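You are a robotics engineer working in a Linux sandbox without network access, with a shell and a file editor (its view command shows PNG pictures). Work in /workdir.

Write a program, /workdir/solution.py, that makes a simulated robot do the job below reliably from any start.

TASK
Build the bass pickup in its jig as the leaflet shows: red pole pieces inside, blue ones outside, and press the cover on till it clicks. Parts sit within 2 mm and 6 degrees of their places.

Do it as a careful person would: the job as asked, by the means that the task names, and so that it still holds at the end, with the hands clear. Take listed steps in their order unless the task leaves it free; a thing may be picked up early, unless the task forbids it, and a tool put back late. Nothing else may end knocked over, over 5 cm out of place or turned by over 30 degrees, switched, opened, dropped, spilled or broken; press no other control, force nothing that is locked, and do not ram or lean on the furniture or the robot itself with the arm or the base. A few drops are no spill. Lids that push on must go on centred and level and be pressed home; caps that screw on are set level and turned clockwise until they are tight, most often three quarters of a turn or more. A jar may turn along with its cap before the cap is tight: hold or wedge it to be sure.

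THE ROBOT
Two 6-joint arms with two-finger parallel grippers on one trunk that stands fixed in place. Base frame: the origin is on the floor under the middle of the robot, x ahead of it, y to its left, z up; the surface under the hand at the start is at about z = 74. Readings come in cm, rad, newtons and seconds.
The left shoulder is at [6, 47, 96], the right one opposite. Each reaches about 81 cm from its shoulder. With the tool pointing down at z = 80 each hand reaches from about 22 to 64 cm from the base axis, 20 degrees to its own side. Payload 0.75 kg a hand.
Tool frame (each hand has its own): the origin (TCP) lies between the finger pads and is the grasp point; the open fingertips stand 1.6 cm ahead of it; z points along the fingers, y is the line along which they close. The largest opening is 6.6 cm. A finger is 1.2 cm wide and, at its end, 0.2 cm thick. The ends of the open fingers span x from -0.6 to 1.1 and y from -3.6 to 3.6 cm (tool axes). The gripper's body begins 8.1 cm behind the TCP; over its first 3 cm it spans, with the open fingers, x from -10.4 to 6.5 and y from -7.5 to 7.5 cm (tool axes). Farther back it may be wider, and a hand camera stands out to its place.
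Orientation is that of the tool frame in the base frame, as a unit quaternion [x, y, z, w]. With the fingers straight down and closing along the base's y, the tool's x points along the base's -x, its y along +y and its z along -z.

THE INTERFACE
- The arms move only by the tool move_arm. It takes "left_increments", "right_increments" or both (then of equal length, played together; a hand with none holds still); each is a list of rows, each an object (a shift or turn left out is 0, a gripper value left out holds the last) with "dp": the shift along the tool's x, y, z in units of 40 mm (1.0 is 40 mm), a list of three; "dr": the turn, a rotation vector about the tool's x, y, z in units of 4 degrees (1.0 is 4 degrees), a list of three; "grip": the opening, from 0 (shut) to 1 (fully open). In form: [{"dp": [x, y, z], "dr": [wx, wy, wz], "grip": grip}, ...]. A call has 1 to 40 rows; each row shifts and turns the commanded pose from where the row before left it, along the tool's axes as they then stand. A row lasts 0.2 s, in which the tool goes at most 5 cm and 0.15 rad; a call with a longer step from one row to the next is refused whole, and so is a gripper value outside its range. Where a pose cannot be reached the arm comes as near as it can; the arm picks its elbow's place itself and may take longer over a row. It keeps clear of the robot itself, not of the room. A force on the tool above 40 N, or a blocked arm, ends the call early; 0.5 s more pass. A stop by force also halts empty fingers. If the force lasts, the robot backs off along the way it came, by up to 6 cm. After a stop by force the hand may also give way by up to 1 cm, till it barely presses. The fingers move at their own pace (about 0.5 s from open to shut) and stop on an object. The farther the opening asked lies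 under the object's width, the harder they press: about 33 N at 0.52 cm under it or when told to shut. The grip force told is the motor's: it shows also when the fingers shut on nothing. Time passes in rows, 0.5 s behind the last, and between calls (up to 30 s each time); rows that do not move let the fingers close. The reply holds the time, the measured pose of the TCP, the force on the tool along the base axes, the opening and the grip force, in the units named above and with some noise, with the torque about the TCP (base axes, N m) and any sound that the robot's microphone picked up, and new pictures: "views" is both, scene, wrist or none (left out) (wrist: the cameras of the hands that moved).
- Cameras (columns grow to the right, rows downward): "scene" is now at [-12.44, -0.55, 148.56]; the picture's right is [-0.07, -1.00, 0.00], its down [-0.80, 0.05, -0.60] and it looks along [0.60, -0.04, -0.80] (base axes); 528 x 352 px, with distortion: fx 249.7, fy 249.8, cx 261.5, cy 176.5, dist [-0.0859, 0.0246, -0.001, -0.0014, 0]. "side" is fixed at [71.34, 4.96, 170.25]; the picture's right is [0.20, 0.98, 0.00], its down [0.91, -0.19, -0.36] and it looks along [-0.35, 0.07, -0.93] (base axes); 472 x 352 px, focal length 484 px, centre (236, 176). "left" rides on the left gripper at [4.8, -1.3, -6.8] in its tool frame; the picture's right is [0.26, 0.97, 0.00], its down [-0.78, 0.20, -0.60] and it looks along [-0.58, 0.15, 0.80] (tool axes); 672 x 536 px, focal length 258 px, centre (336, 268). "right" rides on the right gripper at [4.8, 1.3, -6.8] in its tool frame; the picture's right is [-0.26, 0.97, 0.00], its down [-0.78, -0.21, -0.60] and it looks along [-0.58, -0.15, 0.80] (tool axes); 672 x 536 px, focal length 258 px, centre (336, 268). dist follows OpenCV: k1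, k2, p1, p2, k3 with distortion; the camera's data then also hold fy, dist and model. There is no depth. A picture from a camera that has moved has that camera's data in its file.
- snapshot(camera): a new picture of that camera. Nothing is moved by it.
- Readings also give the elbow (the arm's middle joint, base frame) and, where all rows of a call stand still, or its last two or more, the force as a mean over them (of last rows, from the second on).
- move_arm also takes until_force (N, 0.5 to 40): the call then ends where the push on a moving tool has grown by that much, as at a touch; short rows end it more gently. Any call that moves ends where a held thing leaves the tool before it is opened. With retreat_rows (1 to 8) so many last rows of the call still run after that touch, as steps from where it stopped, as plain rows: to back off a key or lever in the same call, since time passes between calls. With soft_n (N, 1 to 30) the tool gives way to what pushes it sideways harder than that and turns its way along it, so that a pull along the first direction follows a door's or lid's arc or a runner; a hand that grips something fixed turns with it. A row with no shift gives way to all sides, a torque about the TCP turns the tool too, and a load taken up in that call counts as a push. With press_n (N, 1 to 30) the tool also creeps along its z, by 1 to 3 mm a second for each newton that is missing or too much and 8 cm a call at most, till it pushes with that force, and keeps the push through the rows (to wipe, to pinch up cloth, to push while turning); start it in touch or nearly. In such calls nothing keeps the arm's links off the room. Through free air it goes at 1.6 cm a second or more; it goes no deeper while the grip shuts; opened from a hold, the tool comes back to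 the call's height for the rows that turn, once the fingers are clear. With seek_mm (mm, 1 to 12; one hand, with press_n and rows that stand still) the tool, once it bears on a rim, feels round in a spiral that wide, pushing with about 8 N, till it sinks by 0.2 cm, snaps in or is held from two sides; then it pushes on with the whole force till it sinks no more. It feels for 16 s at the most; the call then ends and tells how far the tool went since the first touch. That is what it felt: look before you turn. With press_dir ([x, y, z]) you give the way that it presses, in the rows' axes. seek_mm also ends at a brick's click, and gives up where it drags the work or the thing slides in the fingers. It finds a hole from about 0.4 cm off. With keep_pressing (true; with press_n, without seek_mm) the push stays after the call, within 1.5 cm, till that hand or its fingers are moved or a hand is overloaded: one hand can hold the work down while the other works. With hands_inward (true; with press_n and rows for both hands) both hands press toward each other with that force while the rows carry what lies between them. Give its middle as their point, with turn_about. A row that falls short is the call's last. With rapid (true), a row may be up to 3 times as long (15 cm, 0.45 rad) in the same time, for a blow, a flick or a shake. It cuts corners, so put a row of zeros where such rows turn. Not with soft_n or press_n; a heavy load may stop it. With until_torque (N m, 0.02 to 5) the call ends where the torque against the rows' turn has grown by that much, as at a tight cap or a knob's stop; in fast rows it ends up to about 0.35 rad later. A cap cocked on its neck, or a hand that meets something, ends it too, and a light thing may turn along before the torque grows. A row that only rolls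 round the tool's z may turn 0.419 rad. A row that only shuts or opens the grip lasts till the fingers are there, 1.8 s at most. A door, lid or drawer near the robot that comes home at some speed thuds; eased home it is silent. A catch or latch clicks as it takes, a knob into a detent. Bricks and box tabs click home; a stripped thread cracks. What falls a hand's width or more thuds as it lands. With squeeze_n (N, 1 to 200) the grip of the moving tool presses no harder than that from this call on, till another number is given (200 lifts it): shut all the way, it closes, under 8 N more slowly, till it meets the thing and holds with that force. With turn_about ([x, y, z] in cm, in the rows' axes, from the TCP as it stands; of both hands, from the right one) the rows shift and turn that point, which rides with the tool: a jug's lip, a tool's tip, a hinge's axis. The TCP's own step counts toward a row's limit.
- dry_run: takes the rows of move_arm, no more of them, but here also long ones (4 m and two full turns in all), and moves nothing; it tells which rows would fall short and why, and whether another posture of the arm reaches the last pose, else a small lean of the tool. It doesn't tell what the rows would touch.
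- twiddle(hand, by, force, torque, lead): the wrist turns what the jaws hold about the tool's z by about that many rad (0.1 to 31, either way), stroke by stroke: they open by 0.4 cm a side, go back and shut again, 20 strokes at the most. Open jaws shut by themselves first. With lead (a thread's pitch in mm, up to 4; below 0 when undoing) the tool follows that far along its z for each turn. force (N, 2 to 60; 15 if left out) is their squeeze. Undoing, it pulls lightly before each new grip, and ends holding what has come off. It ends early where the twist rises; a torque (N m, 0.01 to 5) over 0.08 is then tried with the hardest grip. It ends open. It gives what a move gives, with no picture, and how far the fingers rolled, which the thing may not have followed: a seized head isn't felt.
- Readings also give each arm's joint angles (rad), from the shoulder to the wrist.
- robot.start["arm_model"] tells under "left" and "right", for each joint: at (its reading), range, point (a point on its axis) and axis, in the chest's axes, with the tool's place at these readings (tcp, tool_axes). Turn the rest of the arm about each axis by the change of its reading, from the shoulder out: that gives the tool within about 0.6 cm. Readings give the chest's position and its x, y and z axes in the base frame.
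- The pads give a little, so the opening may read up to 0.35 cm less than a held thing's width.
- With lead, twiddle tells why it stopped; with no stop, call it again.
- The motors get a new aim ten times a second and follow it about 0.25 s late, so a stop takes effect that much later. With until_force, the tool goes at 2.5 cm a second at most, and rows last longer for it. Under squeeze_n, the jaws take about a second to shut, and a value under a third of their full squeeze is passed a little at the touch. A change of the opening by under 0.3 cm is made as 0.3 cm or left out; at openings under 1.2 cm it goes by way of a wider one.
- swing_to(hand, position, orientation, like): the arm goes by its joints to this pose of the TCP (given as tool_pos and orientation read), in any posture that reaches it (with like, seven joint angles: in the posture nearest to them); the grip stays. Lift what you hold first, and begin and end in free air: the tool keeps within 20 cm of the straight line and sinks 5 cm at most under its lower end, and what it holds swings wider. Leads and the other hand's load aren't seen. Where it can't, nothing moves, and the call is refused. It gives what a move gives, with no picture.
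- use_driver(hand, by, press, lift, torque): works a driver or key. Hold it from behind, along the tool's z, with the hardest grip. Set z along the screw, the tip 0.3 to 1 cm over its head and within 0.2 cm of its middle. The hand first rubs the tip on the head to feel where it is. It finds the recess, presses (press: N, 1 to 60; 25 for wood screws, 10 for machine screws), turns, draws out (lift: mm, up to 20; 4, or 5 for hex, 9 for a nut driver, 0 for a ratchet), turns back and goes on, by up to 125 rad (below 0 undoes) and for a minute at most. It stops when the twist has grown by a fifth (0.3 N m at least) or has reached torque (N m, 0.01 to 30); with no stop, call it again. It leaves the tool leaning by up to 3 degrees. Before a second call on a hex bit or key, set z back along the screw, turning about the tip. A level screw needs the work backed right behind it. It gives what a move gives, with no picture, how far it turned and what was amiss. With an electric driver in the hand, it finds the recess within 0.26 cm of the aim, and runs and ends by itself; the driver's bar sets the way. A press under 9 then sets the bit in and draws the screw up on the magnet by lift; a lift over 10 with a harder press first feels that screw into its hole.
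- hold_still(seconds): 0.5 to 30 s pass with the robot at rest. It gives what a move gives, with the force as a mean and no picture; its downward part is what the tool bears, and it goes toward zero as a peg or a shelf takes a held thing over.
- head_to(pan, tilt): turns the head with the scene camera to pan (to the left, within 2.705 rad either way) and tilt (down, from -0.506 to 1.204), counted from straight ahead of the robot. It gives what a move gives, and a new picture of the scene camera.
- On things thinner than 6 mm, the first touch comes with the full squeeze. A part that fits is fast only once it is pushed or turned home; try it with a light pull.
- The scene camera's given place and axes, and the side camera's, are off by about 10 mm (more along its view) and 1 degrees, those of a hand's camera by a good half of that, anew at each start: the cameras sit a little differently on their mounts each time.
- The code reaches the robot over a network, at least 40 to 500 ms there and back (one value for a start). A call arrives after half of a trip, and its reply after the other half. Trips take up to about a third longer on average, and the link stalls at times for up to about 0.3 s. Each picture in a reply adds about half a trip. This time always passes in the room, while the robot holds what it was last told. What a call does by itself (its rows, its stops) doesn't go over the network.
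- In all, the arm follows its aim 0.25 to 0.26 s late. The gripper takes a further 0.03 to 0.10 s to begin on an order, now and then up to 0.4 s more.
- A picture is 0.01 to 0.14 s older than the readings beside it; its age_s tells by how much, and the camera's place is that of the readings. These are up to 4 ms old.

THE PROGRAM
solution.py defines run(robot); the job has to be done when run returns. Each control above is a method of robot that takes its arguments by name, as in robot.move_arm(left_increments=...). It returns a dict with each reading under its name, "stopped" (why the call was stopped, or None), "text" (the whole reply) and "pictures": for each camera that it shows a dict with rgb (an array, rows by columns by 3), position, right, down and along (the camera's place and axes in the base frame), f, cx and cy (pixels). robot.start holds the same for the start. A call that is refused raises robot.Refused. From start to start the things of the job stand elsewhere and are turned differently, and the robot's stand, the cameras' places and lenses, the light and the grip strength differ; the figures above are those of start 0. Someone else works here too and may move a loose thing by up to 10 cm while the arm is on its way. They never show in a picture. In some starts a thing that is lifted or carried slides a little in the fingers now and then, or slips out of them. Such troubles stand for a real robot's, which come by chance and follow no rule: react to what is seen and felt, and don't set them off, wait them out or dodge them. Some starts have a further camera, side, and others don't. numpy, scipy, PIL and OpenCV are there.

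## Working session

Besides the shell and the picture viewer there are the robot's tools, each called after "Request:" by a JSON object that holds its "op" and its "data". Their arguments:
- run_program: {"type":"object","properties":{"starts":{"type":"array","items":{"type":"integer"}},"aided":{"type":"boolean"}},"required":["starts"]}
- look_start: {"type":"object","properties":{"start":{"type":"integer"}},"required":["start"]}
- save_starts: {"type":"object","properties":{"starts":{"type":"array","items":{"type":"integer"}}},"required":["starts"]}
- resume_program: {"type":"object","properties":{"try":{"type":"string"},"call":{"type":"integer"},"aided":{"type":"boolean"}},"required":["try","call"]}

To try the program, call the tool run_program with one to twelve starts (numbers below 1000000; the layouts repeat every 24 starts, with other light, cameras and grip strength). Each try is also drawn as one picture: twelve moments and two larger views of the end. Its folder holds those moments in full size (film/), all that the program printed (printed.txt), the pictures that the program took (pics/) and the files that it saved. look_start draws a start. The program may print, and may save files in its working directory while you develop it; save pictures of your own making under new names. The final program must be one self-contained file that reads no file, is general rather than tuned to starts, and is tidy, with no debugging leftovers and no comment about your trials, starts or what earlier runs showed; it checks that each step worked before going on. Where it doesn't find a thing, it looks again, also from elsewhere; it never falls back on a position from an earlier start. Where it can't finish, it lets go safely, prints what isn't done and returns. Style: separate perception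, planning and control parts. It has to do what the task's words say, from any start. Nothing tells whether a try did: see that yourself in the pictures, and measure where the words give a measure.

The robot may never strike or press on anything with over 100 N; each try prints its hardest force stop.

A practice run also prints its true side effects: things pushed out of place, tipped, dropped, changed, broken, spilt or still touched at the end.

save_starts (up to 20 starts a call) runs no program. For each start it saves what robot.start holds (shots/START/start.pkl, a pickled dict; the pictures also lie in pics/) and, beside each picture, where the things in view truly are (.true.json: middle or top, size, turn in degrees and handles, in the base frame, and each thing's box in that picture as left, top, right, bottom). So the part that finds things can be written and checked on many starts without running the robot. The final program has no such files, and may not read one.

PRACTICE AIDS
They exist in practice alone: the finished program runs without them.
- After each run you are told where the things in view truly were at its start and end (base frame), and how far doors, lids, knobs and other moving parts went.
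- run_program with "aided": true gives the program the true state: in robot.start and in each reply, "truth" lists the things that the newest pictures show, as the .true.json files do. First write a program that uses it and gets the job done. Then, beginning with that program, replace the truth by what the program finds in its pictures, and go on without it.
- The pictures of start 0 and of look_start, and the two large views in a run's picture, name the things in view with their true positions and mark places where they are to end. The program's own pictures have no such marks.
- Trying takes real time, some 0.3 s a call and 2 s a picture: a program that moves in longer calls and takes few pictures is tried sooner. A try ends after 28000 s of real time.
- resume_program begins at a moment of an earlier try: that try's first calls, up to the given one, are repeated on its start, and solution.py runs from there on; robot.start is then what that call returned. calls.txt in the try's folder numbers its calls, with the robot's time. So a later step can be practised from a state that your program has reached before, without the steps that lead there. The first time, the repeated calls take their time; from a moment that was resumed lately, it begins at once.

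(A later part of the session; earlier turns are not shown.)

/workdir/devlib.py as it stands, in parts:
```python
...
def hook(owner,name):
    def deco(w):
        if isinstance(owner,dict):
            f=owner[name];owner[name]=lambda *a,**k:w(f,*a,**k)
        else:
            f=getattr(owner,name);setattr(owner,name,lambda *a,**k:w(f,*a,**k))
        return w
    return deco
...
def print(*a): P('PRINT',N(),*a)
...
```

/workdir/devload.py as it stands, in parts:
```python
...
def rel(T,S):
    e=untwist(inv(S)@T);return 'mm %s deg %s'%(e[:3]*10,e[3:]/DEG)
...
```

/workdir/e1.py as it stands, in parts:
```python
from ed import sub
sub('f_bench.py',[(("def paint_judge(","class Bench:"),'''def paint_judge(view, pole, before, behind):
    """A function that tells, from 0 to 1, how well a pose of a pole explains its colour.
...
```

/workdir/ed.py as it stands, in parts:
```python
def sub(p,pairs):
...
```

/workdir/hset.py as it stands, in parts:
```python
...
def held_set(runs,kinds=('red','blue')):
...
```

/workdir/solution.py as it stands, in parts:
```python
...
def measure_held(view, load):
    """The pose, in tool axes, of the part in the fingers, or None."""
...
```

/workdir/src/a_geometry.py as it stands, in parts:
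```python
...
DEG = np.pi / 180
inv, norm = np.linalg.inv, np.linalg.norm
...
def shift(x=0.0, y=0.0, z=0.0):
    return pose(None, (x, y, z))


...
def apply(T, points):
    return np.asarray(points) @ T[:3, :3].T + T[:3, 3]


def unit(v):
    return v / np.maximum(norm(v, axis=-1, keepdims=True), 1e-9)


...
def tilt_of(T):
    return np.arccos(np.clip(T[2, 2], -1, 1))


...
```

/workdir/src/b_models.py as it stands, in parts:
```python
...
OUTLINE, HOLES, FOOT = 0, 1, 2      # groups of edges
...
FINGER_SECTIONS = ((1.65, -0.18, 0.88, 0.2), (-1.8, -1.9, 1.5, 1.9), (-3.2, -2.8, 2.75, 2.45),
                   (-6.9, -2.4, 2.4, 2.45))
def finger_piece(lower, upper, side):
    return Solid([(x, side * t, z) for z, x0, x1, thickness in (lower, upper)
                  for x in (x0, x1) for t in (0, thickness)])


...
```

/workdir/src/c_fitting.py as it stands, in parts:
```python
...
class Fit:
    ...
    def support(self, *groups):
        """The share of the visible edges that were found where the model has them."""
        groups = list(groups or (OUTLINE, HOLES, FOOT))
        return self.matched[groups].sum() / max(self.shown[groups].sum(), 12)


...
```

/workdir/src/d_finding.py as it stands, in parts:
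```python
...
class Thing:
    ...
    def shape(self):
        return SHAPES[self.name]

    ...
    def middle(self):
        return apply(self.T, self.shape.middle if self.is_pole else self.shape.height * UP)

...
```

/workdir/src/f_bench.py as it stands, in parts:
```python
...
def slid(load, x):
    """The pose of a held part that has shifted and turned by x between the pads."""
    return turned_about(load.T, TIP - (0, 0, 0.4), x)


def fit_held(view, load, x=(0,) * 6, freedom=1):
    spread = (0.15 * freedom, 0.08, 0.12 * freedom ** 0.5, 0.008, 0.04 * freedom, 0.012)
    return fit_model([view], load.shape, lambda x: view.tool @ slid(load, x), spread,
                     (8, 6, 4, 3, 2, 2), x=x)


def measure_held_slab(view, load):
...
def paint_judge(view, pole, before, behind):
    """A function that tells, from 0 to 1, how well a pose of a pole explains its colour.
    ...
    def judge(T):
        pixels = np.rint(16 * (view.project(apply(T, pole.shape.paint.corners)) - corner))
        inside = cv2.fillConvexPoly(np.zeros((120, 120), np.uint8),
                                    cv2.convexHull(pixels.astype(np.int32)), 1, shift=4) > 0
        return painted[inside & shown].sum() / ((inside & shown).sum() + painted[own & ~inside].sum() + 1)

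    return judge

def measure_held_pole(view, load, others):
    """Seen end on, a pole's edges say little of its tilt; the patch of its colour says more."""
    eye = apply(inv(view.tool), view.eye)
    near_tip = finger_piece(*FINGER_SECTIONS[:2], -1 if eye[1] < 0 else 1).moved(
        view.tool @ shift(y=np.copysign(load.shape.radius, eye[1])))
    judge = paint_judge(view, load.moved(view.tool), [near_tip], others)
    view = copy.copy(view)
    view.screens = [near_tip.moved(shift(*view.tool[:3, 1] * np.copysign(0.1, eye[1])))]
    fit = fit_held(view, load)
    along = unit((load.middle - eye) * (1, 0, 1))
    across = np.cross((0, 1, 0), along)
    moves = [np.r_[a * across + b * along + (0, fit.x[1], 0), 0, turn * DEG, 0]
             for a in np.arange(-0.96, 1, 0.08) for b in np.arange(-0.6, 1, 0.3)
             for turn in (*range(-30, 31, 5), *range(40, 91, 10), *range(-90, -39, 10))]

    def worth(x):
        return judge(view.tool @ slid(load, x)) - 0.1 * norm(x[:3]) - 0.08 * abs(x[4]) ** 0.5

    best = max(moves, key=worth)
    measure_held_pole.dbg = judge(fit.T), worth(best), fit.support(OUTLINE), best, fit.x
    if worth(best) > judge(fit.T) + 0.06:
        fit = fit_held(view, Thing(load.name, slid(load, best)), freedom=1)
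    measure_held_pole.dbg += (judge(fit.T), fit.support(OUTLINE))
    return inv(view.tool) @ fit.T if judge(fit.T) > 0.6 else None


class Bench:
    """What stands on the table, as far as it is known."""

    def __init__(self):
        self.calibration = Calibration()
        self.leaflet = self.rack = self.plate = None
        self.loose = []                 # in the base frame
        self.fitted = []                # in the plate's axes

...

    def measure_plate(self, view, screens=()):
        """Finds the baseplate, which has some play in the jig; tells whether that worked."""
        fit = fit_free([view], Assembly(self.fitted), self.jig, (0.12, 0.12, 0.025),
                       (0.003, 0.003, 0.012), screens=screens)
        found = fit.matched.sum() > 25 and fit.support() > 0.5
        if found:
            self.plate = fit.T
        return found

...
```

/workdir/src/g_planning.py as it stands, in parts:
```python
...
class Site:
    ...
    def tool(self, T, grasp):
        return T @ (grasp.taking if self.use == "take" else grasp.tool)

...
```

```bash
cd /workdir && cat src/h_control.py src/i_task.py
```

```text
# ======================================================================================
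# Control
# ======================================================================================


class Trouble(Exception):
    """A step did not work out."""


class Slipped(Trouble):
    """The part has left the fingers."""


def stride(a, b):
    """The step between two poses, as a share of what one row may do."""
    step = untwist(inv(a) @ b)
    return max(norm(step[:3]) / 4.5, norm(step[3:]) / 0.147)


class Arm:
    """Moves one arm so that its tool truly gets where it is sent.

    A joint rests while its command lies within a band round its reading. The command is
    therefore put at the band's edge, on the side to which the joint is to turn.
    """

    def __init__(self, robot, side):
        self.robot, self.side = robot, side
        self.model = ArmModel(robot.start, side)
        self.chain = self.model.chain
        self.command = self.chain.at_start
        self.drift = np.zeros(6)        # of the bands' middles from where they are expected
        self.sinking = 0.0              # the shoulder's lead when it was last seen going down
        self.load = None                # the part in the fingers, in tool axes
        self.clicked = False
        self.note(robot.start)

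    def note(self, reply):
        self.reply = reply
        turn = Rotation.from_quat(reply[self.side + "_orientation"]).as_matrix()
        self.q = self.chain.inverse(pose(turn, reply[self.side + "_tool_pos"]))
        self.opening = reply[self.side + "_gripper_width"]
        self.clicked |= "click" in reply.get("text", "").lower()

    @property
    def tool(self):
        return self.model.tool(self.q)

    def band(self, q):
        """The middle and half the width of each joint's band."""
        lever = self.chain.gravity_levers(q)[0]
        return (np.array([0, 16 - 30 * lever, 2, 0, -2, 0]) / 1000,
                np.array([3, 6 + 11 * abs(lever), 6, 2, 3, 2]) / 1000)

    def row_to(self, T):
        step, self.command = untwist(inv(self.command) @ T), T
        return {"dp": (step[:3] / 4).tolist(), "dr": (step[3:] / (4 * DEG)).round(6).tolist()}

    def rows_to(self, aim):
        """As few rows as will take the command to these joint angles."""
        start = self.chain.inverse(self.command)
        for count in itertools.count(1):
            poses = [self.chain.forward(q) for q in np.linspace(start, aim, count + 1)[1:]]
            if all(stride(a, b) < 1 for a, b in zip([self.command] + poses, poses)):
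                return [self.row_to(T) for T in poses]

    def send(self, rows, **options):
        for first in range(0, len(rows), 40):
            self.note(self.robot.move_arm(**{self.side + "_increments": rows[first:first + 40]},
                                          **options))
            if self.reply["stopped"]:
                self.command = self.chain.forward(self.q)
            if self.load and not self.holds(self.load):
                name, self.load = self.load.name, None
                raise Slipped(f"the {name} slipped out of the fingers")
            if self.reply["stopped"]:
                raise Trouble(f"the {self.side} arm was stopped: {self.reply['stopped']}")

    def holds(self, thing):
        return -PAD_GIVE - 0.1 < self.opening - thing.shape.width < 0.25 + 0.6 * (not thing.is_pole)

    def follow(self, path, opening=None, **options):
        """Runs through a list of joint readings, taking up each joint's slack first."""
        rows, here, sense = [], self.q, np.zeros(6)

        def aim(q):
            middle, half = self.band(q)
            return q + middle + half * sense

        for q in path:
            last, sense = sense, np.where(abs(q - here) > 0.002, np.sign(q - here), sense)
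            if sense[1] != last[1]:
                rows += self.rows_to(aim(here))
            rows += self.rows_to(aim(q))
            here = q
        if opening is not None:
            rows[0]["grip"] = float(np.clip(opening / FULL_OPENING, 0, 1))
        self.drift = np.zeros(6)
        self.send(rows + [{"dp": [0, 0, 0]}], **options)

    def straight(self, start, goal, step):
        """Joint readings along a straight line."""
        count = int(norm((goal - start)[:3, 3]) / step) + 1
        middle = tip_of(start)
        change = np.r_[tip_of(goal) - middle, untwist(goal @ inv(start))[3:]]
        return [self.model.joints_for(turned_about(start, middle, change * t))
                for t in np.linspace(0, 1, count + 1)[1:]]

    def slide(self, goal, step=0.6):
        self.follow(self.straight(self.tool, goal, step))

    def approach(self, goal):
        """Comes down to the goal from straight above, so that the shoulder ends up sinking."""
        above = raised(goal, 1.5)
        self.follow(self.straight(self.tool, above, 0.6) + self.straight(above, goal, 0.3))
        self.sinking = (self.chain.inverse(self.command) - self.q)[1]

    def travel(self, goal, obstacles, opening=None):
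        """Goes up, across and down to the goal."""
        widest, load = max(self.opening, opening or 0), self.load and self.load.solid.corners
        stations = plan_route(self.model, self.tool, goal, widest, obstacles, load)
        if stations is None:
            raise Trouble(f"no free way for the {self.side} hand")
        across = stations[:1]
        for q, ahead in itertools.pairwise(joint_path(stations, 0.015)):
            if stride(*map(self.chain.forward, (across[-1], ahead))) > 0.85:
                across.append(q)
        self.follow(self.straight(self.tool, lifted(self.tool), 1.2)[:-1] + across + stations[-1:]
                    + self.straight(lifted(goal), goal, 0.8), opening)

    def push(self, way, step=0.15, **options):
        """Shifts the command without turning it."""
        count = int(norm(way) / step) + 1
        self.send([self.row_to(shift(*np.divide(way, count)) @ self.command) for _ in range(count)],
                  **options)

    def nudge(self, held, goal, down):
        """One small step that keeps a pose, given in tool axes, plumb over the goal.

        The shoulder, which has the widest band, only ever lowers the hand. Of the other
        joints, those are turned that gain most for the slack that they must take up.
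        """
        scale = np.array([0.025, 0.025, 0.15, 0.012, 0.012, 0.006])

        def error(q):
            T = self.model.tool(q) @ held
            return np.r_[(T - goal)[:3, 3], untwist(T @ inv(goal))[3:]] / scale

        aim = self.chain.inverse(self.command)
        middle, half = self.band(self.q)
        half, lead = 0.7 * half, aim - self.q - middle
        self.drift = np.clip(self.drift, lead - half, lead + half)
        miss, J = jacobian(error, self.q)
        sink = -down / (J[2, 1] * scale[2])
        miss = (0.8 * miss + J[:, 1] * sink) * (1, 1, 0, 1, 1, 1)
        options = []
        for moving in itertools.product((0, 1), [0], *[(0, 1)] * 4):
            K = J * moving
            turn = -np.linalg.solve(K.T @ K + np.eye(6) / 0.02 ** 2, K.T @ miss)
            slack = np.sign(turn) * half - lead + self.drift
            cost = norm(miss + K @ turn) ** 2 + norm(turn / 0.02) ** 2 + 0.5 * sum(moving)
            options.append((cost + norm(slack * moving / 0.012) ** 2, turn + slack))
        step = min(options, key=lambda option: option[0])[1]
        step[1] = self.q[1] + self.sinking + sink - aim[1]
        self.send(self.rows_to(aim + step))

    def lower(self, held, goal, stop, entry=None, rubs=16):
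        """Brings a pose, given in tool axes, down the plumb line till it is stop above the goal.

        Where it is held up at the entry or below, it is rubbed lightly round the line.
        Gives the height that it got to.
        """
        heights, rub = [], 0
        for _ in range(30 + rubs):
            miss = (self.tool @ held - goal)[:3, 3]
            heights.append(miss[2])
            above = miss[2] - (stop if entry is None else entry)
            stalled = len(heights) > 3 and heights[-4] - miss[2] < 0.1
            if miss[2] < stop + 0.05 or rub >= rubs:
                break
            if above < 0.25 and (stalled or rub and above > -0.25):
                rub += 1
                reach, angle = 0.03 * np.sqrt(rub) * (entry is not None), 2.4 * rub
                self.nudge(held, shift(reach * np.cos(angle), reach * np.sin(angle)) @ goal,
                           0.25 + 0.01 * rub)
            elif above < -0.25 or above < 0.5 and norm(miss[:2]) < (0.1 if entry is None else 0.05):
                self.push(-np.clip(miss[2] - stop, 0.08, 0.14) * UP)
            else:
                self.nudge(held, goal, np.clip(0.22 * above, 0.08, 0.4) + 0.15 * stalled)
        return heights[-1]

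    def bear_down(self, depth):
        """Presses on what the fingers touch till it clicks, or the command is depth beyond it.

        The loaded arm gives way upward and outward, so the command goes down and inward.
        """
        way = -UP - 0.3 * unit((self.tool[:3, 3] - self.chain.shoulder) * (1, 1, 0))
        steps = 0
        while steps * 0.6 < depth and not self.clicked:
            self.push(0.6 * way, 0.2)
            steps += 1
        self.push(-0.6 * steps * way, 0.6)

    def grip(self, opening):
        self.send([{"grip": float(np.clip(opening / FULL_OPENING, 0, 1))}])

    def look(self):
        picture = self.robot.snapshot(camera=self.side)["pictures"][self.side]
        view = self.model.view(picture, self.opening + (PAD_GIVE if self.load else 0))
        self.q = view.q
        return view


# ======================================================================================
# The job
# ======================================================================================


class Builder:
    """Works through the leaflet's steps with one hand at a time."""

    def __init__(self, robot):
        self.arms = [Arm(robot, side) for side in ("left", "right")]
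        self.bench = Bench()
        self.active = None
        self.last_seen = None           # where a part was when it got lost

    def park(self, arm):
        side = np.sign(arm.chain.shoulder[1])
        arm.travel(pose(hand_axes(-0.3 * side, 0), (30, 42 * side, TABLE_Z + 26)),
                   self.bench.obstacles())

    def use(self, arm):
        if self.active not in (None, arm):
            self.park(self.active)
        self.active = arm

    def calibrate(self, arm):
        """Looks at the bare baseplate in many postures; gives the pictures."""
        bench, taken, pictures = self.bench, [], []
        self.use(arm)
        for count in range(16):
            if bench.jig is None:
                point = np.array([54.0, 5.0 + (0, 12, -12, 24)[count % 4], TABLE_Z])
                tool = aimed_at(arm.model, point, bearing(arm.model, point) + 0.3, 25 * DEG,
                                30 + count // 4 * 2)
            else:
                tool = plate_view(arm.model, bench.jig, taken, bench.obstacles(),
                                  6 if bench.calibration.agreeing(arm.model) < 3 else 3)
            if tool is None:
                break
            arm.travel(tool, bench.obstacles(), FULL_OPENING)
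            view = arm.look()
            taken.append(view.q)
            pictures.append(view.picture)
            fit = find_plate(view, bench.jig)
            if fit is not None:
                bench.calibration.add(arm.model, view, fit)
                if bench.calibration.agreeing(arm.model) >= 9:
                    break
        if bench.jig is None or bench.calibration.agreeing(arm.model) < 5:
            raise Trouble(f"the {arm.side} camera did not find the baseplate")
        return pictures

    def survey(self):
        """Calibrates both arms, then finds the leaflet, the rack and the parts."""
        bench = self.bench
        self.park(self.arms[1])
        pictures = [(arm.model, picture) for arm in self.arms for picture in self.calibrate(arm)]
        bench.plate = bench.jig
        bench.find_fixtures([model.view(picture, FULL_OPENING) for model, picture in pictures])
        self.search()

    def search(self):
        """Looks over the table, first where a part got lost, till all parts are found."""
        bench, cells, near = self.bench, table_cells(), self.last_seen
        weights = 1.0 * (bench.fixtures()[0].distance(cells) > 0)
        if near is not None:
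            weights *= 0.04 + np.exp(-(norm((cells - near)[:, :2], axis=1) / 11) ** 2)
        for count in range(16):
            if not bench.missing() and (bench.leaflet is not None or bench.fitted or count > 7):
                break
            options = [(*search_view(arm.model, cells, weights, bench.obstacles()), arm)
                       for arm in self.arms]
            _, tool, arm = max(options, key=lambda o: o[0] * (1.6 if o[2] is self.active else 1))
            if tool is not None:
                self.use(arm)
                arm.travel(tool, bench.obstacles(), FULL_OPENING)
                view = arm.look()
                bench.find_fixtures([view])
                bench.remeasure(view)
                bench.discover(view, anywhere=near is not None or count > 7)
                weights[well_seen(view, cells, bench.screens())] *= 0.25
        self.last_seen = None

    def locate(self, arm, thing, grasp, views):
        """Measures a thing under the hand, and makes sure that the grasp still fits it."""
        bench, planned = self.bench, thing.T
        views.append(arm.look())
        bench.loose.remove(thing)
        T = measure_loose(views, thing, bench.screens())
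        if T is None:
            self.last_seen = thing.middle
            raise Trouble(f"the {thing.name} is not where it was")
        thing.T = min(equivalents(T, thing.shape), key=lambda T: norm(T - planned))
        thing.seen_from = norm(thing.middle - views[-1].eye)
        if len(views) == 1:
            bench.remeasure(views[0], [thing.solid])
        bench.loose.append(thing)
        tool = thing.T @ grasp.taking
        if (norm(untwist(inv(planned) @ thing.T)[3:]) > 20 * DEG
                or strain(arm.model, tool, 0.5) == np.inf
                or clearance(tool, grasp.opening(thing.shape), bench.obstacles(thing)) < -0.05):
            raise Trouble(f"the {thing.name} needs another grasp")

    def take(self, arm, carry):
        """Picks a thing up."""
        bench, thing, grasp = self.bench, carry.thing, carry.grasp
        thing.T, opening, views = carry.source, grasp.opening(thing.shape), []
        arm.travel(lifted(thing.T @ grasp.taking), bench.obstacles(), opening)
        self.locate(arm, thing, grasp, views)
        arm.approach(raised(thing.T @ grasp.taking, HOVER))
        self.locate(arm, thing, grasp, views)
        arm.lower(inv(grasp.taking), thing.T, 0.05, rubs=3)
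        arm.grip(0)
        bench.loose.remove(thing)
        if not arm.holds(thing):
            self.last_seen = thing.middle
            arm.grip(opening)
            raise Trouble(f"the fingers did not close on the {thing.name}")
        held = inv(grasp.tool)
        held[::2, 3] = (inv(arm.tool) @ thing.T)[::2, 3]
        arm.load = Thing(thing.name, held, moves=thing.moves)
        arm.slide(lifted(arm.tool))

    def check_load(self, arm):
        """Measures the part in the fingers; gives the picture, and whether it was seen."""
        view = arm.look()
        held = measure_held(view, arm.load)
        if held is not None:
            arm.load.T = held
        return view, held is not None

    def let_go(self, arm, play):
        load, arm.load = arm.load, None
        arm.grip(arm.opening + play + 0.1)
        arm.slide(lifted(arm.tool))

    def set_down(self, arm, T):
        """Leaves the held part on the table."""
        bench, load = self.bench, arm.load
        arm.travel(raised(T, 3) @ inv(load.T), bench.obstacles())
        planned = load.T
        self.check_load(arm)
        if norm(untwist(inv(planned) @ load.T)[3:]) > 10 * DEG:
            raise Trouble(f"the {load.name} has turned in the fingers")
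        arm.approach(raised(T, 1.2) @ inv(load.T))
        arm.lower(load.T, T, -0.1, rubs=1)
        load.moves += 1
        bench.loose.append(load.moved(arm.tool))
        self.let_go(arm, GRASP_PLAY)

    def free_hand(self):
        """Puts away what a hand still holds after a mishap."""
        arm = self.active
        if arm and arm.load:
            arm.slide(lifted(arm.tool))
            self.check_load(arm)
            T = resting_place(self.bench, arm.model, arm.tool, arm.load)
            if T is None:
                raise Trouble(f"there is no place to leave the {arm.load.name}")
            self.set_down(arm, T)

    def insert(self, arm, seat):
        """Lowers the held part into its seat, given in the plate's axes, and lets go."""
        bench, load, entry = self.bench, arm.load, entry_height(arm.load.name)
        for attempt in range(5):
            tool = seat_view(arm.model, load, bench.plate @ seat, bench)
            if attempt:
                arm.slide(raised(arm.tool, 2.4), 0.4)
                arm.slide(tool)
            else:
                arm.travel(tool, bench.obstacles())
            view, seen = self.check_load(arm)
            screens = [load.solid.moved(view.tool)]
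            bench.measure_plate(view, screens)
            seating = plan_seating(arm.model, load, bench.measure_seat(view, seat, screens), bench)
            if not seen or seating is None:
                raise Trouble(f"the {load.name} sits badly in the fingers")
            goal, stop = seating
            arm.approach(raised(goal, entry + 1.1) @ inv(load.T))
            if arm.lower(load.T, goal, stop, entry) < max(stop + 0.1, entry / 2):
                self.let_go(arm, RELEASE_PLAY)
                return
        raise Trouble(f"the {load.name} does not go in")

    def press(self, arm, thing, depth):
        """Presses on the middle of a part with the shut fingers."""
        bench, point = self.bench, apply(thing.T, thing.shape.height * UP)
        obstacles = [solid for solid in bench.obstacles() if solid.top > point[2] - 0.1]
        tool = press_pose(arm.model, point, obstacles)
        if tool is None:
            raise Trouble(f"the {thing.name} cannot be pressed")
        arm.travel(lifted(tool), bench.obstacles(), 0.0)
        arm.approach(raised(tool, 1.2))
        contact = pose(None, point)
        arm.lower(inv(tool) @ contact, contact, 0.0, rubs=1)
        arm.bear_down(depth)
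        arm.slide(lifted(arm.tool))

    def inspect(self, arm, part, tool):
        """A part that was put on its seat as it is seen there, or None."""
        bench, thing = self.bench, part.moved(self.bench.plate)
        arm.travel(inspection_view(arm.model, tool, thing, bench), bench.obstacles(), FULL_OPENING)
        view = arm.look()
        bench.measure_plate(view, [thing.solid])
        T = bench.measure_fitted(view, part)
        return None if T is None else Thing(part.name, T)

    def bring_home(self, arm, part, tool):
        """Checks a part that was put on its seat, and presses it if need be; tells if it is home."""
        bench, snaps = self.bench, part.name == "cover"
        for presses, depth in enumerate((5.0, 6.0, 6.5, None) if snaps else (0.6, 1.8, None)):
            thing = self.inspect(arm, part, tool)
            if thing is None:
                return False
            ends = np.outer((-0.3, 0.3), (part.shape.length, 0, 0))
            height = apply(thing.T, ends)[:, 2].max() - bench.plate[2, 3]
            if arm.clicked if snaps else height < 0.27 + 0.07 * presses:
                bench.fitted.append(part)
                return True
            if depth is None or height > entry_height(part.name) - 0.25:
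                bench.loose.append(thing)
                return False
            self.press(arm, thing, depth)

    def try_step(self, name, seat):
        """One pick and place toward a step; tells whether the step is done."""
        bench = self.bench
        self.free_hand()
        self.search()
        models = [arm.model for arm in self.arms]
        carry = (not bench.fitted and plan_clearing(bench, models)
                 or plan_step(bench, models, name, seat))
        if carry is None:
            bench.loose = [thing for thing in bench.loose if thing.name != name]
            raise Trouble(f"no {name} is in reach")
        arm = next(arm for arm in self.arms if arm.model is carry.grasp.model)
        self.use(arm)
        self.take(arm, carry)
        if not carry.to_seat:
            self.set_down(arm, carry.target)
            return False
        arm.clicked = False
        try:
            self.insert(arm, pose(rot_z(yaw_of(inv(bench.plate) @ carry.target)), seat[:3, 3]))
        except Slipped:
            if norm((arm.tool - bench.plate @ seat)[:2, 3]) > 3:
                raise
        if not self.bring_home(arm, Thing(name, seat), carry.target @ carry.grasp.tool):
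            self.last_seen = bench.plate[:3, 3]
            raise Trouble(f"the {name} is not on its seat")
        return True

    def do_step(self, name, seat):
        for _ in range(12):
            try:
                if self.try_step(name, seat):
                    return
            except Trouble as trouble:
                print(f"Trying again: {trouble}.")
                if isinstance(trouble, Slipped):
                    self.last_seen = tip_of(self.active.tool)
        raise Trouble(f"the {name} could not be fitted")

    def withdraw(self):
        """Leaves both hands empty and clear of the work."""
        for _ in range(3):
            try:
                self.free_hand()
                if self.active:
                    self.park(self.active)
                return
            except Trouble as trouble:
                print(f"While withdrawing: {trouble}.")


def run(robot):
    builder = Builder(robot)
    try:
        builder.survey()
        for name, seat in STEPS:
            builder.do_step(name, seat)
        print("The pickup is built and its cover has clicked home.")
    except (Trouble, robot.Refused) as trouble:
        left = [name for name, _ in STEPS[len(builder.bench.fitted):]]
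        print(f"Stopped: {trouble}. Not fitted: {', '.join(left)}.")
    builder.withdraw()
```

```bash
cd /workdir && cat devlib.py full.py bd.sh build.sh ed.py; cat an2.py hset.py
```

```text
import pickle,json,glob,os,time,traceback
np.set_printoptions(precision=2,suppress=True,linewidth=220,floatmode='fixed')
_out=open('dev.txt','w')
def P(*a): _out.write(' '.join(map(str,a))+'\n');_out.flush()
class Counting:
    def __init__(s,robot,n=0): s.r=robot;s.n=n;s.start=robot.start;s.Refused=robot.Refused;s.log=[]
    def __getattr__(s,k):
        f=getattr(s.r,k)
        def g(**kw):
            s.n+=1;r=f(**kw)
            s.log.append((s.n,k,kw,{a:b for a,b in r.items() if a not in('pictures',)}))
            if r.get('stopped'): P('  STOP',s.n,r['stopped'])
            for l in r.get('text','').split('\n'):
                if l and not l.startswith(('left','right','time_s','chest','head pan','Shown','pict','stops so far','stopped in')) and k!='snapshot': P('  TEXT',s.n,l[:260])
            return r
        return g
def bgr(p): return np.ascontiguousarray(np.clip(p['rgb'] if isinstance(p,dict) else p.rgb,0,255).astype(np.uint8)[...,::-1])
def gam(i,g=0.55): return (255*(i/255.)**g).astype(np.uint8)
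def overlay(v,items,size=240,pad=12,g=.7,text='',screens=()):
    U=[]
    for sh,T in items:
        e=sh.edges(apply(inv(T),v.eye));P_=apply(T,e.points);U.append((v.project(P_),v.sees(P_,screens)))
    u=np.clip(U[0][0],0,v.size);c=(u.min(0)+u.max(0))/2;s=size/(np.ptp(u,axis=0).max()+2*pad)
    A=np.array([[s,0,size/2-s*c[0]],[0,s,size/2-s*c[1]]]);im=gam(cv2.warpAffine(bgr(v),A,(size,size),flags=cv2.INTER_CUBIC),g)
    for k,(u,ok) in enumerate(U):
        for p in (u[ok]-c)*s+size/2: cv2.circle(im,(int(p[0]*16),int(p[1]*16)),11,[(0,255,0),(255,255,0),(255,0,255)][min(k,2)],-1,cv2.LINE_AA,4)
    cv2.putText(im,text,(3,14),0,.45,(0,255,255));return im
SHEET=[]
def sheet(name='sheet.png',cols=8):
    if SHEET:
        n=-len(SHEET)%cols;L=SHEET+[SHEET[0]*0]*n
        cv2.imwrite(name,np.vstack([np.hstack(L[i:i+cols]) for i in range(0,len(L),cols)]))
def rel(T,S):
    if T is None: return 'None'
    e=untwist(inv(S)@T);return '[%.1f %.1f %.1f|%.1f %.1f %.1f]'%(*e[:3]*10,*e[3:]/DEG)
def tt(t): return t and (t.name,t.T,t.seen_from,t.moves)
def save_state(B,tag):
    b=B.bench;r=B.arms[0].robot
    pickle.dump(dict(n=r.n,start={**r.start,'pictures':{k:{**v,'rgb':np.zeros(v['rgb'].shape[:2]+(0,))} for k,v in r.start['pictures'].items()}},arms={a.side:(a.model.x,a.command,a.drift,{k:v for k,v in a.reply.items() if k!='pictures'},a.sinking,tt(a.load)) for a in B.arms},jig=b.jig,plate=b.plate,leaflet=b.leaflet,rack=b.rack,
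      loose=[tt(t) for t in b.loose],fitted=[tt(t) for t in b.fitted],active=B.active and B.active.side,last_seen=B.last_seen),open('state_%s.pkl'%tag,'wb'));P('checkpoint',tag,'t=%.0f'%(B.active.reply['time_s'] if B.active else 0),time.strftime('%X'))
def load_state(robot,path):
    S=pickle.load(open(path,'rb'));robot=Counting(robot,S['n']);robot.start=S['start'];B=Builder(robot);b=B.bench
    for a in B.arms:
        a.model.x,a.command,a.drift,r,a.sinking,l=S['arms'][a.side];a.note(r);a.load=l and Thing(*l)
        if a.side==S['active']: B.active=a
    b.calibration.jig,b.plate,b.leaflet,b.rack=S['jig'],S['plate'],S['leaflet'],S['rack'];b.loose=[Thing(*t) for t in S['loose']];b.fitted=[Thing(*t) for t in S['fitted']]
    B.last_seen=S.get('last_seen');return B
def hook(owner,name):
    def deco(w):
        if isinstance(owner,dict):
            f=owner[name];owner[name]=lambda *a,**k:w(f,*a,**k)
        else:
            f=getattr(owner,name);setattr(owner,name,lambda *a,**k:w(f,*a,**k))
        return w
    return deco
G=globals();CUR={}
def N(): return CUR['B'].arms[0].robot.n
def show_map(b): return ' '.join('%s(%.1f,%.1f%s)'%(t.name[:3]+t.name[-4],*t.T[:2,3],',L' if t.is_lying else '') for t in b.loose)
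@hook(Builder,'__init__')
def _(f,B,robot): CUR['B']=B;f(B,robot if isinstance(robot,Counting) else Counting(robot))
@hook(Builder,'calibrate')
def _(f,B,a):
    r=f(B,a);c=B.bench.calibration;P('cal',a.side,len(r),a.model.x[:6]/DEG,c.jig[:3,3],'%.1f'%(yaw_of(c.jig)/DEG),norm(c.misses(c.jig),axis=1).round().astype(int)[-len(r):]);return r
@hook(Builder,'search')
def _(f,B,*a,**k):
    m=B.bench.missing();n=N();f(B,*a,**k)
    if m: b=B.bench;P('search',len(m),'calls',n,N(),'missing',b.missing(),show_map(b),'leaflet',b.leaflet is not None and b.leaflet[:2,3],'rack',b.rack is not None and b.rack[:2,3])
def print(*a): P('PRINT',N(),*a)
@hook(Builder,'try_step')
def _(f,B,name,seat): save_state(B,str(N()));return f(B,name,seat)
@hook(Builder,'locate')
def _(f,B,arm,thing,grasp,views):
    T=thing.T;n=len(B.bench.loose)
    try: f(B,arm,thing,grasp,views)
    except Trouble:
        if views: SHEET.append(overlay(views[-1],[(thing.shape,thing.T)],text='%d LOCATE'%N(),pad=40))
        raise
    finally:
        if norm((T-thing.T)[:3,3])>.4 or n!=len(B.bench.loose): P('  located',N(),rel(thing.T,T),show_map(B.bench) if n!=len(B.bench.loose) else '')
@hook(Arm,'bear_down')
def _(f,a,depth):
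    T=a.tool;o=[];send=a.send;r=unit((T[:3,3]-a.chain.shoulder)*(1,1,0));A=np.array([r,np.cross(UP,r),UP]);n=N()
    def s(rows,**kw): send(rows,**kw);o.append('%.0f,%.0f,%.1f/%.0f,%.0f,%.0f'%(*A@(tip_of(a.tool)-tip_of(T))*10,*A@a.reply[a.side+'_contact_force']))
    a.send=s
    try: return f(a,depth)
    finally: del a.send;P('  bear',n,depth,a.clicked,' '.join(o))
@hook(G,'plan_clearing')
@hook(G,'plan_step')
def _(f,b,models,name='clearing',*seat):
    t=time.time();c=f(b,models,*((name,*seat) if seat else ()))
    if c is None: seat and P('PLAN none',name,show_map(b));return c
    ch=c.grasp.model.chain;P('PLAN',N(),name,c.source[:2,3],'seat' if c.to_seat else c.target[:2,3],'L' if ch.shoulder[1]>0 else 'R','skew %.0f'%(c.grasp.skew/DEG)*(c.grasp.skew!=0),'lean %.0f off %.1f cost %.1f span %.1f %.1f (%.1fs)'%(np.arcsin(c.grasp.tool[0,2])/DEG,tip_of(c.grasp.tool)[0],c.cost,ch.span(c.source@c.grasp.taking),ch.span(c.target@c.grasp.tool),time.time()-t));return c
@hook(G,'plan_seating')
def _(f,m,load,seat,b):
    r=f(m,load,seat,b)
    if r is None or tilt_of(r[0])>.01: P('  seating',r and (tilt_of(r[0])/DEG,r[1]))
    return r
@hook(G,'measure_held')
def _(f,v,load):
    h=f(v,load);P('  held',N(),rel(h,load.T));CUR['held']=(load.shape,v.tool@(load.T if h is None else h))
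    if h is None: SHEET.append(overlay(v,[CUR['held']],text='%d NOT held'%N(),pad=30))
    return h
@hook(Bench,'measure_plate')
def _(f,b,v,screens=()):
    r=f(b,v,screens)
    if not r or norm((b.plate-b.jig)[:3,3])>.15: P('  plate',r,rel(b.plate,b.jig))
    if CUR['B'].active.load: SHEET.append(overlay(v,[(Assembly(b.fitted),b.plate),CUR['held']],text='%d seat'%N()))
    return r
@hook(Bench,'measure_fitted')
def _(f,b,v,part):
    T=f(b,v,part);P('  fitted',N(),part.name,rel(T,b.plate@part.T));SHEET.append(overlay(v,[(part.shape,b.plate@part.T if T is None else T)],text='%d fitted'%N(),pad=25));return T
@hook(Arm,'lower')
def _(f,a,held,goal,*k,**kw):
    r=unit((goal[:3,3]-a.chain.shoulder)*(1,1,0));A=np.array([r,np.cross(UP,r),UP]);o=[];n=N();send=a.send;rows=[]
    def pos(): return '%.1f,%.1f,%.1f'%tuple(A@(a.tool@held-goal)[:3,3]*10)
    def s(rows,**kw): send(rows,**kw);o.append(('p' if not any(rows[0]['dr']) else 'n')+pos())
    o.append(pos());a.send=s
    try: return f(a,held,goal,*k,**kw)
    finally: del a.send;P('  lower',n,'%.2f'%k[0],len(o),' '.join(o[1:] if len(k)>1 else o[-1:]))
@hook(Arm,'grip')
def _(f,a,o): f(a,o);o==0 and min(abs(a.opening-w) for w in(.8,2.08,4.87))>.06 and P('  grip',N(),a.opening)
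def finish():
    sheet();pickle.dump(CUR['B'].arms[0].robot.log,open('log.pkl','wb'))
_run=run
def run(robot):
    import resource
    try: _run(robot)
    except Exception: P(traceback.format_exc());raise
    finally:
        P('END',N(),time.strftime('%X'),'cpu %.0f mem %.0f'%(time.process_time(),resource.getrusage(0).ru_maxrss/1000));finish()
#!/bin/bash
cd /workdir; cat devlib.py ${1:-full.py} > dev.py; ./build.sh dev.py
#!/bin/bash
# usage: build.sh [extra dev file]
cd /workdir; cat src/[a-z]_*.py $1 > solution.py; python3 -c "import ast;ast.parse(open('solution.py').read())"
def sub(p,pairs):
    p='/workdir/src/'+p if '/' not in p else p
    s=open(p).read()
    for a,b in pairs:
        if isinstance(a,tuple):
            i=s.index(a[0]);j=s.index(a[1],i) if a[1] else len(s);s=s[:i]+b+s[j:]
        else:
            assert a in s,(p,a);s=s.replace(a,b,1)
    open(p,'w').write(s)
from hset import *
D=list(held_set(['runs/025_start%d'%s for s in(6,2,7,17,10,0)]))
for d in D:
    b=d['bench'];v=d['v'];ld=d['load'];t=time.time()
    others=[p.shape.paint.moved(p.T) for p in [p.moved(b.plate) for p in b.fitted]+b.loose if p.name==ld.name and p.T[2,3]>75.5]
    h=measure_held_pole(v,ld,others);s0,w,e0,x,x0,s1,e1=measure_held_pole.dbg
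    if s0<.76 or w>s0+.03 or d['tilt']>4 or e0<.6: print('\n'+d['run'][4:],d['n'],d['lean'],'true',d['tilt'],'est',None if h is None else '%.0f'%(tilt_of(v.tool@h)/DEG),'s0 %.2f e0 %.2f w %.2f'%(s0,e0,w),'x0 %.1f %.1f %.0f'%(x0[0]*10,x0[2]*10,x0[4]/DEG),'x %.1f %.1f %.0f'%(x[0]*10,x[2]*10,x[4]/DEG),'* %.2f %.2f %s'%(s1,e1,rel(h,ld.T)[:24]) if w>s0+.06 and h is not None else '',end=' ')
    else: print('(%.0f %.0f %d)'%(s0*100,e0*100,tilt_of(v.tool@h)/DEG-d['tilt']),end='')
from devload import *
import re
def held_set(runs,kinds=('red','blue')):
    for run in runs:
        L={n:r for n,k,kw,r in pickle.load(open(run+'/log.pkl','rb'))};M={s:model_from(sorted(glob.glob(run+'/state_*.pkl'))[0],s)[0] for s in('left','right')};k=0
        F=pic_files(run)
        for l in open(run+'/dev.txt'):
            w=re.sub(r'[\[\]|]',' ',l).split()
            if w[0]=='PLAN' and w[1]!='none':
                name=w[2]+' '+w[3] if w[2]!='cover' else 'cover';lean=int(re.search(r'lean (-?\d+)',l)[1]);off=float(re.search(r'off (\S+)',l)[1]);side='left' if ' L ' in l else 'right';k=0
            if w[0]=='held' and name.split()[0] in kinds:
                n=int(w[1]);v=M[side].view(load_pic(F[n]),L[n-1][side+'_gripper_width']+PAD_GIVE if side+'_gripper_width' in L[n-1] else 1.15)
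                sh=SHAPES[name];bite=GRIP_DEPTH[name]-TIP_HALF_WIDTH*abs(np.sin(lean*DEG))
                H=inv(pose(hand_axes(0,lean*DEG),(off,0,sh.height-bite))@shift(*-TIP))
                t=max([t for t in L[n].get('truth',[]) if name in t['name'] and 'leaflet' not in t['name']],key=lambda t:t['centre'][2],default=None)
                st=max([f for f in glob.glob(run+'/state_*.pkl') if int(f.split('_')[-1][:-4])<n],key=lambda f:int(f.split('_')[-1][:-4]));b=bench_from(st)[0]
                yield dict(bench=b,run=run[5:8]+'_'+run.split('start')[1],n=n,k=k,v=v,load=Thing(name,H),lean=lean,tilt=t and t['tilt'],fit=w[2:],truth=t);k+=1
if __name__=='__main__':
    I=[]
    for d in held_set(['runs/025_start%d'%s for s in(6,2,7,17,10,0)]):
        if d['k']==0 or d['tilt'] and d['tilt']>10:
            I.append(crop(d['v'],apply(d['v'].tool@d['load'].T,(0,0,1.6)),1.5,150,.6,'%s:%d %d t%s'%(d['run'][4:],d['n'],d['lean'],d['tilt'])))
    tile(I,12)
```

```bash
cd /workdir && python3 - <<'E'
from ed import sub
sub('f_bench.py',[(('def measure_held_pole','class Bench:'),'''def measure_held_pole(view, load, others):
    """Seen end on, a pole's edges say little of its tilt; the patch of its colour says more."""
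    eye = apply(inv(view.tool), view.eye)
    side = np.sign(eye[1])
    near_tip = finger_piece(*FINGER_SECTIONS[:2], side).moved(
        view.tool @ shift(y=side * load.shape.radius))
    judge = paint_judge(view, load.moved(view.tool), [near_tip], others)
    view = copy.copy(view)
    view.screens = [near_tip.moved(shift(*0.1 * side * view.tool[:3, 1]))]
    fit = fit_held(view, load)
    along = unit((load.middle - eye) * (1, 0, 1))
    across = np.cross((0, 1, 0), along)
    moves = [np.r_[a * across + b * along + (0, fit.x[1], 0), 0, turn * DEG, 0]
             for a in np.arange(-0.96, 1, 0.08) for b in np.arange(-0.6, 1, 0.3)
             for turn in (*range(-30, 31, 5), *range(40, 91, 10), *range(-90, -39, 10))]

    def worth(T, x):
        return judge(T) - 0.1 * norm(x[:3]) - 0.08 * abs(x[4]) ** 0.5

    move = max(moves, key=lambda x: worth(view.tool @ slid(load, x), x))
    moved = fit_held(view, Thing(load.name, slid(load, move)))
    if (worth(moved.T, move + moved.x) + 0.3 * moved.support(OUTLINE)
            > worth(fit.T, fit.x) + 0.3 * fit.support(OUTLINE) + 0.06):
        fit = moved
    return inv(view.tool) @ fit.T if judge(fit.T) > 0.6 else None


'''),
('''    def measure_plate(self''','''    def measure_held(self, view, load):
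        """The pose of a part in the fingers, in tool axes, or None."""
        if not load.is_pole:
            return measure_held_slab(view, load)
        placed = self.loose + [part.moved(self.plate) for part in self.fitted]
        return measure_held_pole(view, load, [thing.shape.paint.moved(thing.T) for thing in placed
                                              if thing.name == load.name])

    def measure_plate(self'''),
('''        return painted[inside & shown].sum() / ((inside & shown).sum() + painted[own & ~inside].sum() + 1)
''','''        covered = inside & shown
        return painted[covered].sum() / (covered.sum() + painted[own & ~inside].sum() + 1)
''')])
sub('i_task.py',[('held = measure_held(view, arm.load)','held = self.bench.measure_held(view, arm.load)')])
sub('/workdir/devlib.py',[("""@hook(G,'measure_held')
def _(f,v,load):
    h=f(v,load);""","""@hook(Bench,'measure_held')
def _(f,b,v,load):
    h=f(b,v,load);""")])
E
cat devload.py | head -60
cat > an2.py <<'E'
from hset import *
D=list(held_set(['runs/025_start%d'%s for s in(6,2,7,17,10,0)]))
for d in D:
    b=d['bench'];v=d['v'];ld=d['load'];t=time.time()
    b.loose=[t for t in b.loose if t.name!=ld.name or norm(t.middle[:2]-b.plate[:2,3])<5]
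    h=b.measure_held(v,ld)
    e=None if h is None else tilt_of(v.tool@h)/DEG
    if e is None or d['tilt']>4 or abs(e-d['tilt'])>3: print('\n'+d['run'][4:],d['n'],d['lean'],'true',d['tilt'],'est',e and round(e),rel(h,ld.T),end=' ')
    else: print('(%d)'%(e-d['tilt']),end='')
print(time.time()-t)
E
./build.sh; python3 an2.py
```

```text
import pickle,sys,glob,time
for _f in sorted(glob.glob('/workdir/src/[a-z]_*.py')): exec(compile(open(_f).read(),_f,'exec'))
np.set_printoptions(precision=2,suppress=True,linewidth=200,floatmode='fixed',sign=' ')
from mont import mont
def bgr(p): return np.ascontiguousarray(np.clip(p['rgb'] if isinstance(p,dict) else p.rgb,0,255).astype(np.uint8)[...,::-1])
def gam(i,g=0.55): return (255*(i/255.)**g).astype(np.uint8)
def view3(h,pic,opening=6.6,_c={}):
    if not _c:
        st=pickle.load(open('shots/3/start.pkl','rb'));cal=pickle.load(open('cal3.pkl','rb'))
        for k in cal:
            m=_c[k]=ArmModel(st,k);m.x[:6]=cal[k][1];m.x[6:12]=untwist(inv(m.given_mount)@cal[k][2])
    return _c[h].view(pic,opening)
def rect(v,T,xr,yr,ppc):
    X,Y=np.meshgrid(np.arange(xr[0]*ppc,xr[1]*ppc)/ppc,np.arange(yr[0]*ppc,yr[1]*ppc)/ppc)
    uv=v.project(apply(T,np.stack([X,Y,0*X],-1))).astype(np.float32)
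    return np.ascontiguousarray(np.clip(cv2.remap(v.rgb,uv[...,0],uv[...,1],cv2.INTER_CUBIC),0,255).astype(np.uint8)[...,::-1])
def grid(im,xr,yr,ppc,step=1,col=(0,255,0)):
    o=im.copy()
    for x in np.arange(np.ceil(xr[0]),xr[1],step): cv2.line(o,(int((x-xr[0])*ppc),0),(int((x-xr[0])*ppc),9999),col if x else (0,0,255));cv2.putText(o,'%g'%x,(int((x-xr[0])*ppc)+2,12),0,.4,col)
    for y in np.arange(np.ceil(yr[0]),yr[1],step): cv2.line(o,(0,int((y-yr[0])*ppc)),(9999,int((y-yr[0])*ppc)),col if y else (0,0,255));cv2.putText(o,'%g'%y,(2,int((y-yr[0])*ppc)-2),0,.4,col)
    return cv2.addWeighted(im,.55,o,.45,0)
def overlay(v,items,size=330,pad=12,g=.7,text='',screens=()):
    """crop round the first item; draws model edge points of all (shape,T)"""
    U=[]
    for sh,T in items:
        e=sh.edges(apply(inv(T),v.eye));P=apply(T,e.points);U.append((v.project(P),v.sees(P,screens)))
    u=np.clip(U[0][0],0,v.size);c=(u.min(0)+u.max(0))/2;s=size/(np.ptp(u,axis=0).max()+2*pad)
    A=np.array([[s,0,size/2-s*c[0]],[0,s,size/2-s*c[1]]]);im=gam(cv2.warpAffine(bgr(v),A,(size,size),flags=cv2.INTER_CUBIC),g)
    for k,(u,ok) in enumerate(U):
        for p in (u[ok]-c)*s+size/2: cv2.circle(im,(int(p[0]*16),int(p[1]*16)),14,[(0,255,0),(255,255,0),(255,0,255)][min(k,2)],-1,cv2.LINE_AA,4)
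    cv2.putText(im,text,(3,14),0,.45,(0,255,255));return im
def dims(views,make,d0,T,free=(0,1,2,5),iters=6):
    """joint fit of shape dimensions and pose; each view may shift a little"""
    d=np.array(d0,float);n=len(d);x=np.zeros(6);sh=np.zeros((len(views),3))
    for reach in (4,3,2,2,2,2)[:iters]:
        F=[]
        for k,v in enumerate(views):
            Tk=shift(*sh[k])@T@twist(x);eye=apply(inv(Tk),v.eye);e=make(d).edges(eye);ok=v.sees(apply(Tk,e.points))
            if ok.sum()>10: F.append((k,v,eye,ok,len(ok),*search_edges(v,e[ok].moved(Tk),reach)))
        def res(z):
            S=make(z[:n]);xx=np.zeros(6);xx[list(free)]=z[n:n+len(free)];s=z[n+len(free):].reshape(-1,3);o=[]
            for k,v,eye,ok,m,px,nr,w in F:
                P=S.edges(eye).points
                o.append(np.sum((v.project(apply(shift(*s[k])@T@twist(xx),P[ok]))-px)*nr,1)*np.sqrt(w) if len(P)==m else np.zeros(ok.sum()))
            return np.concatenate(o+[s.ravel()/0.02,(z[:n]-d0)/0.5])
        z0=np.r_[d,x[list(free)],sh.ravel()];r,J=jacobian(res,z0);st=np.zeros(len(z0))
        for i in range(6):
            w=1/(1+((r+J@st)/(0.2*reach))**2)**2;w[-sh.size-n:]=1;st=-np.linalg.solve(J.T@(J*w[:,None])+1e-6*np.eye(len(z0)),J.T@(w*r))
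        z=z0+st;d=z[:n];x[list(free)]=z[n:n+len(free)];sh=z[n+len(free):].reshape(-1,3)
    return d,T@twist(x),sh
import json,copy
def load_pic(f):
    d=json.load(open(f[:-4]+'.json'));d=dict(d);d['rgb']=cv2.imread(f)[...,::-1].copy();return d
def model_from(state,side):
    S=pickle.load(open(state,'rb'));m=ArmModel(S['start'],side);m.x=S['arms'][side][0];return m,S
def rel(T,S):
    e=untwist(inv(S)@T);return 'mm %s deg %s'%(e[:3]*10,e[3:]/DEG)
def run_views(run,state=None):
    state=state or sorted(glob.glob(run+'/state_*.pkl'))[0];V=[];S=None;M={}
    for side in('left','right'): M[side],S=model_from(state,side)
(0)(-1)(0)(1)
6 366 -33 true 30 est 29 mm [-9.95  0.22  2.69] deg [ 0.16 28.75 -0.01] 
6 405 -33 true 56 est 62 mm [-18.94   0.78  18.16] deg [ 0.13 90.13 -0.27] 
6 433 -33 true 75 est 82 mm [-18.93   0.46  19.20] deg [ 0.02 91.08 -0.05] 
6 465 -33 true 76 est 81 mm [-18.72   0.44  19.21] deg [ 0.24 88.86 -0.45] 
6 490 -33 true 74 est 76 mm [-18.48   0.50  18.29] deg [ 0.35 85.71 -0.64] 
6 492 -33 true 75 est 78 mm [-18.46   0.49  18.95] deg [ 0.53 86.42 -0.96] (1)(0)
6 528 -48 true 22 est 24 mm [ 1.22  0.24 -0.31] deg [ 0.26 -2.00  0.10] 
6 562 -42 true 18 est 17 mm [-0.64 -0.47  0.07] deg [-0.04 -0.95 -0.00] 
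6 564 -42 true 34 est 33 mm [-1.96 -0.37 -0.24] deg [ 0.14  1.94  0.06] 
6 566 -42 true 25 est 26 mm [-0.60 -0.34  0.42] deg [-0.18 -0.69 -0.07] (0)(0)(0)(0)(0)(1)(-1)(0)(0)
2 515 -42 true 23 est 20 mm [-1.00 -0.02  5.50] deg [ 0.32 -0.12  0.11] (0)(0)(0)(0)(2)(2)(0)(0)(0)(0)(0)(0)(-1)(0)(0)(0)(0)(0)(2)(0)(0)(0)(1)(0)(0)(0)(0)(0)(0)(0)(1)(0)(0)(0)(0)(-1)(0)(0)(0)(-1)(0)(-1)0.3701131343841553
```

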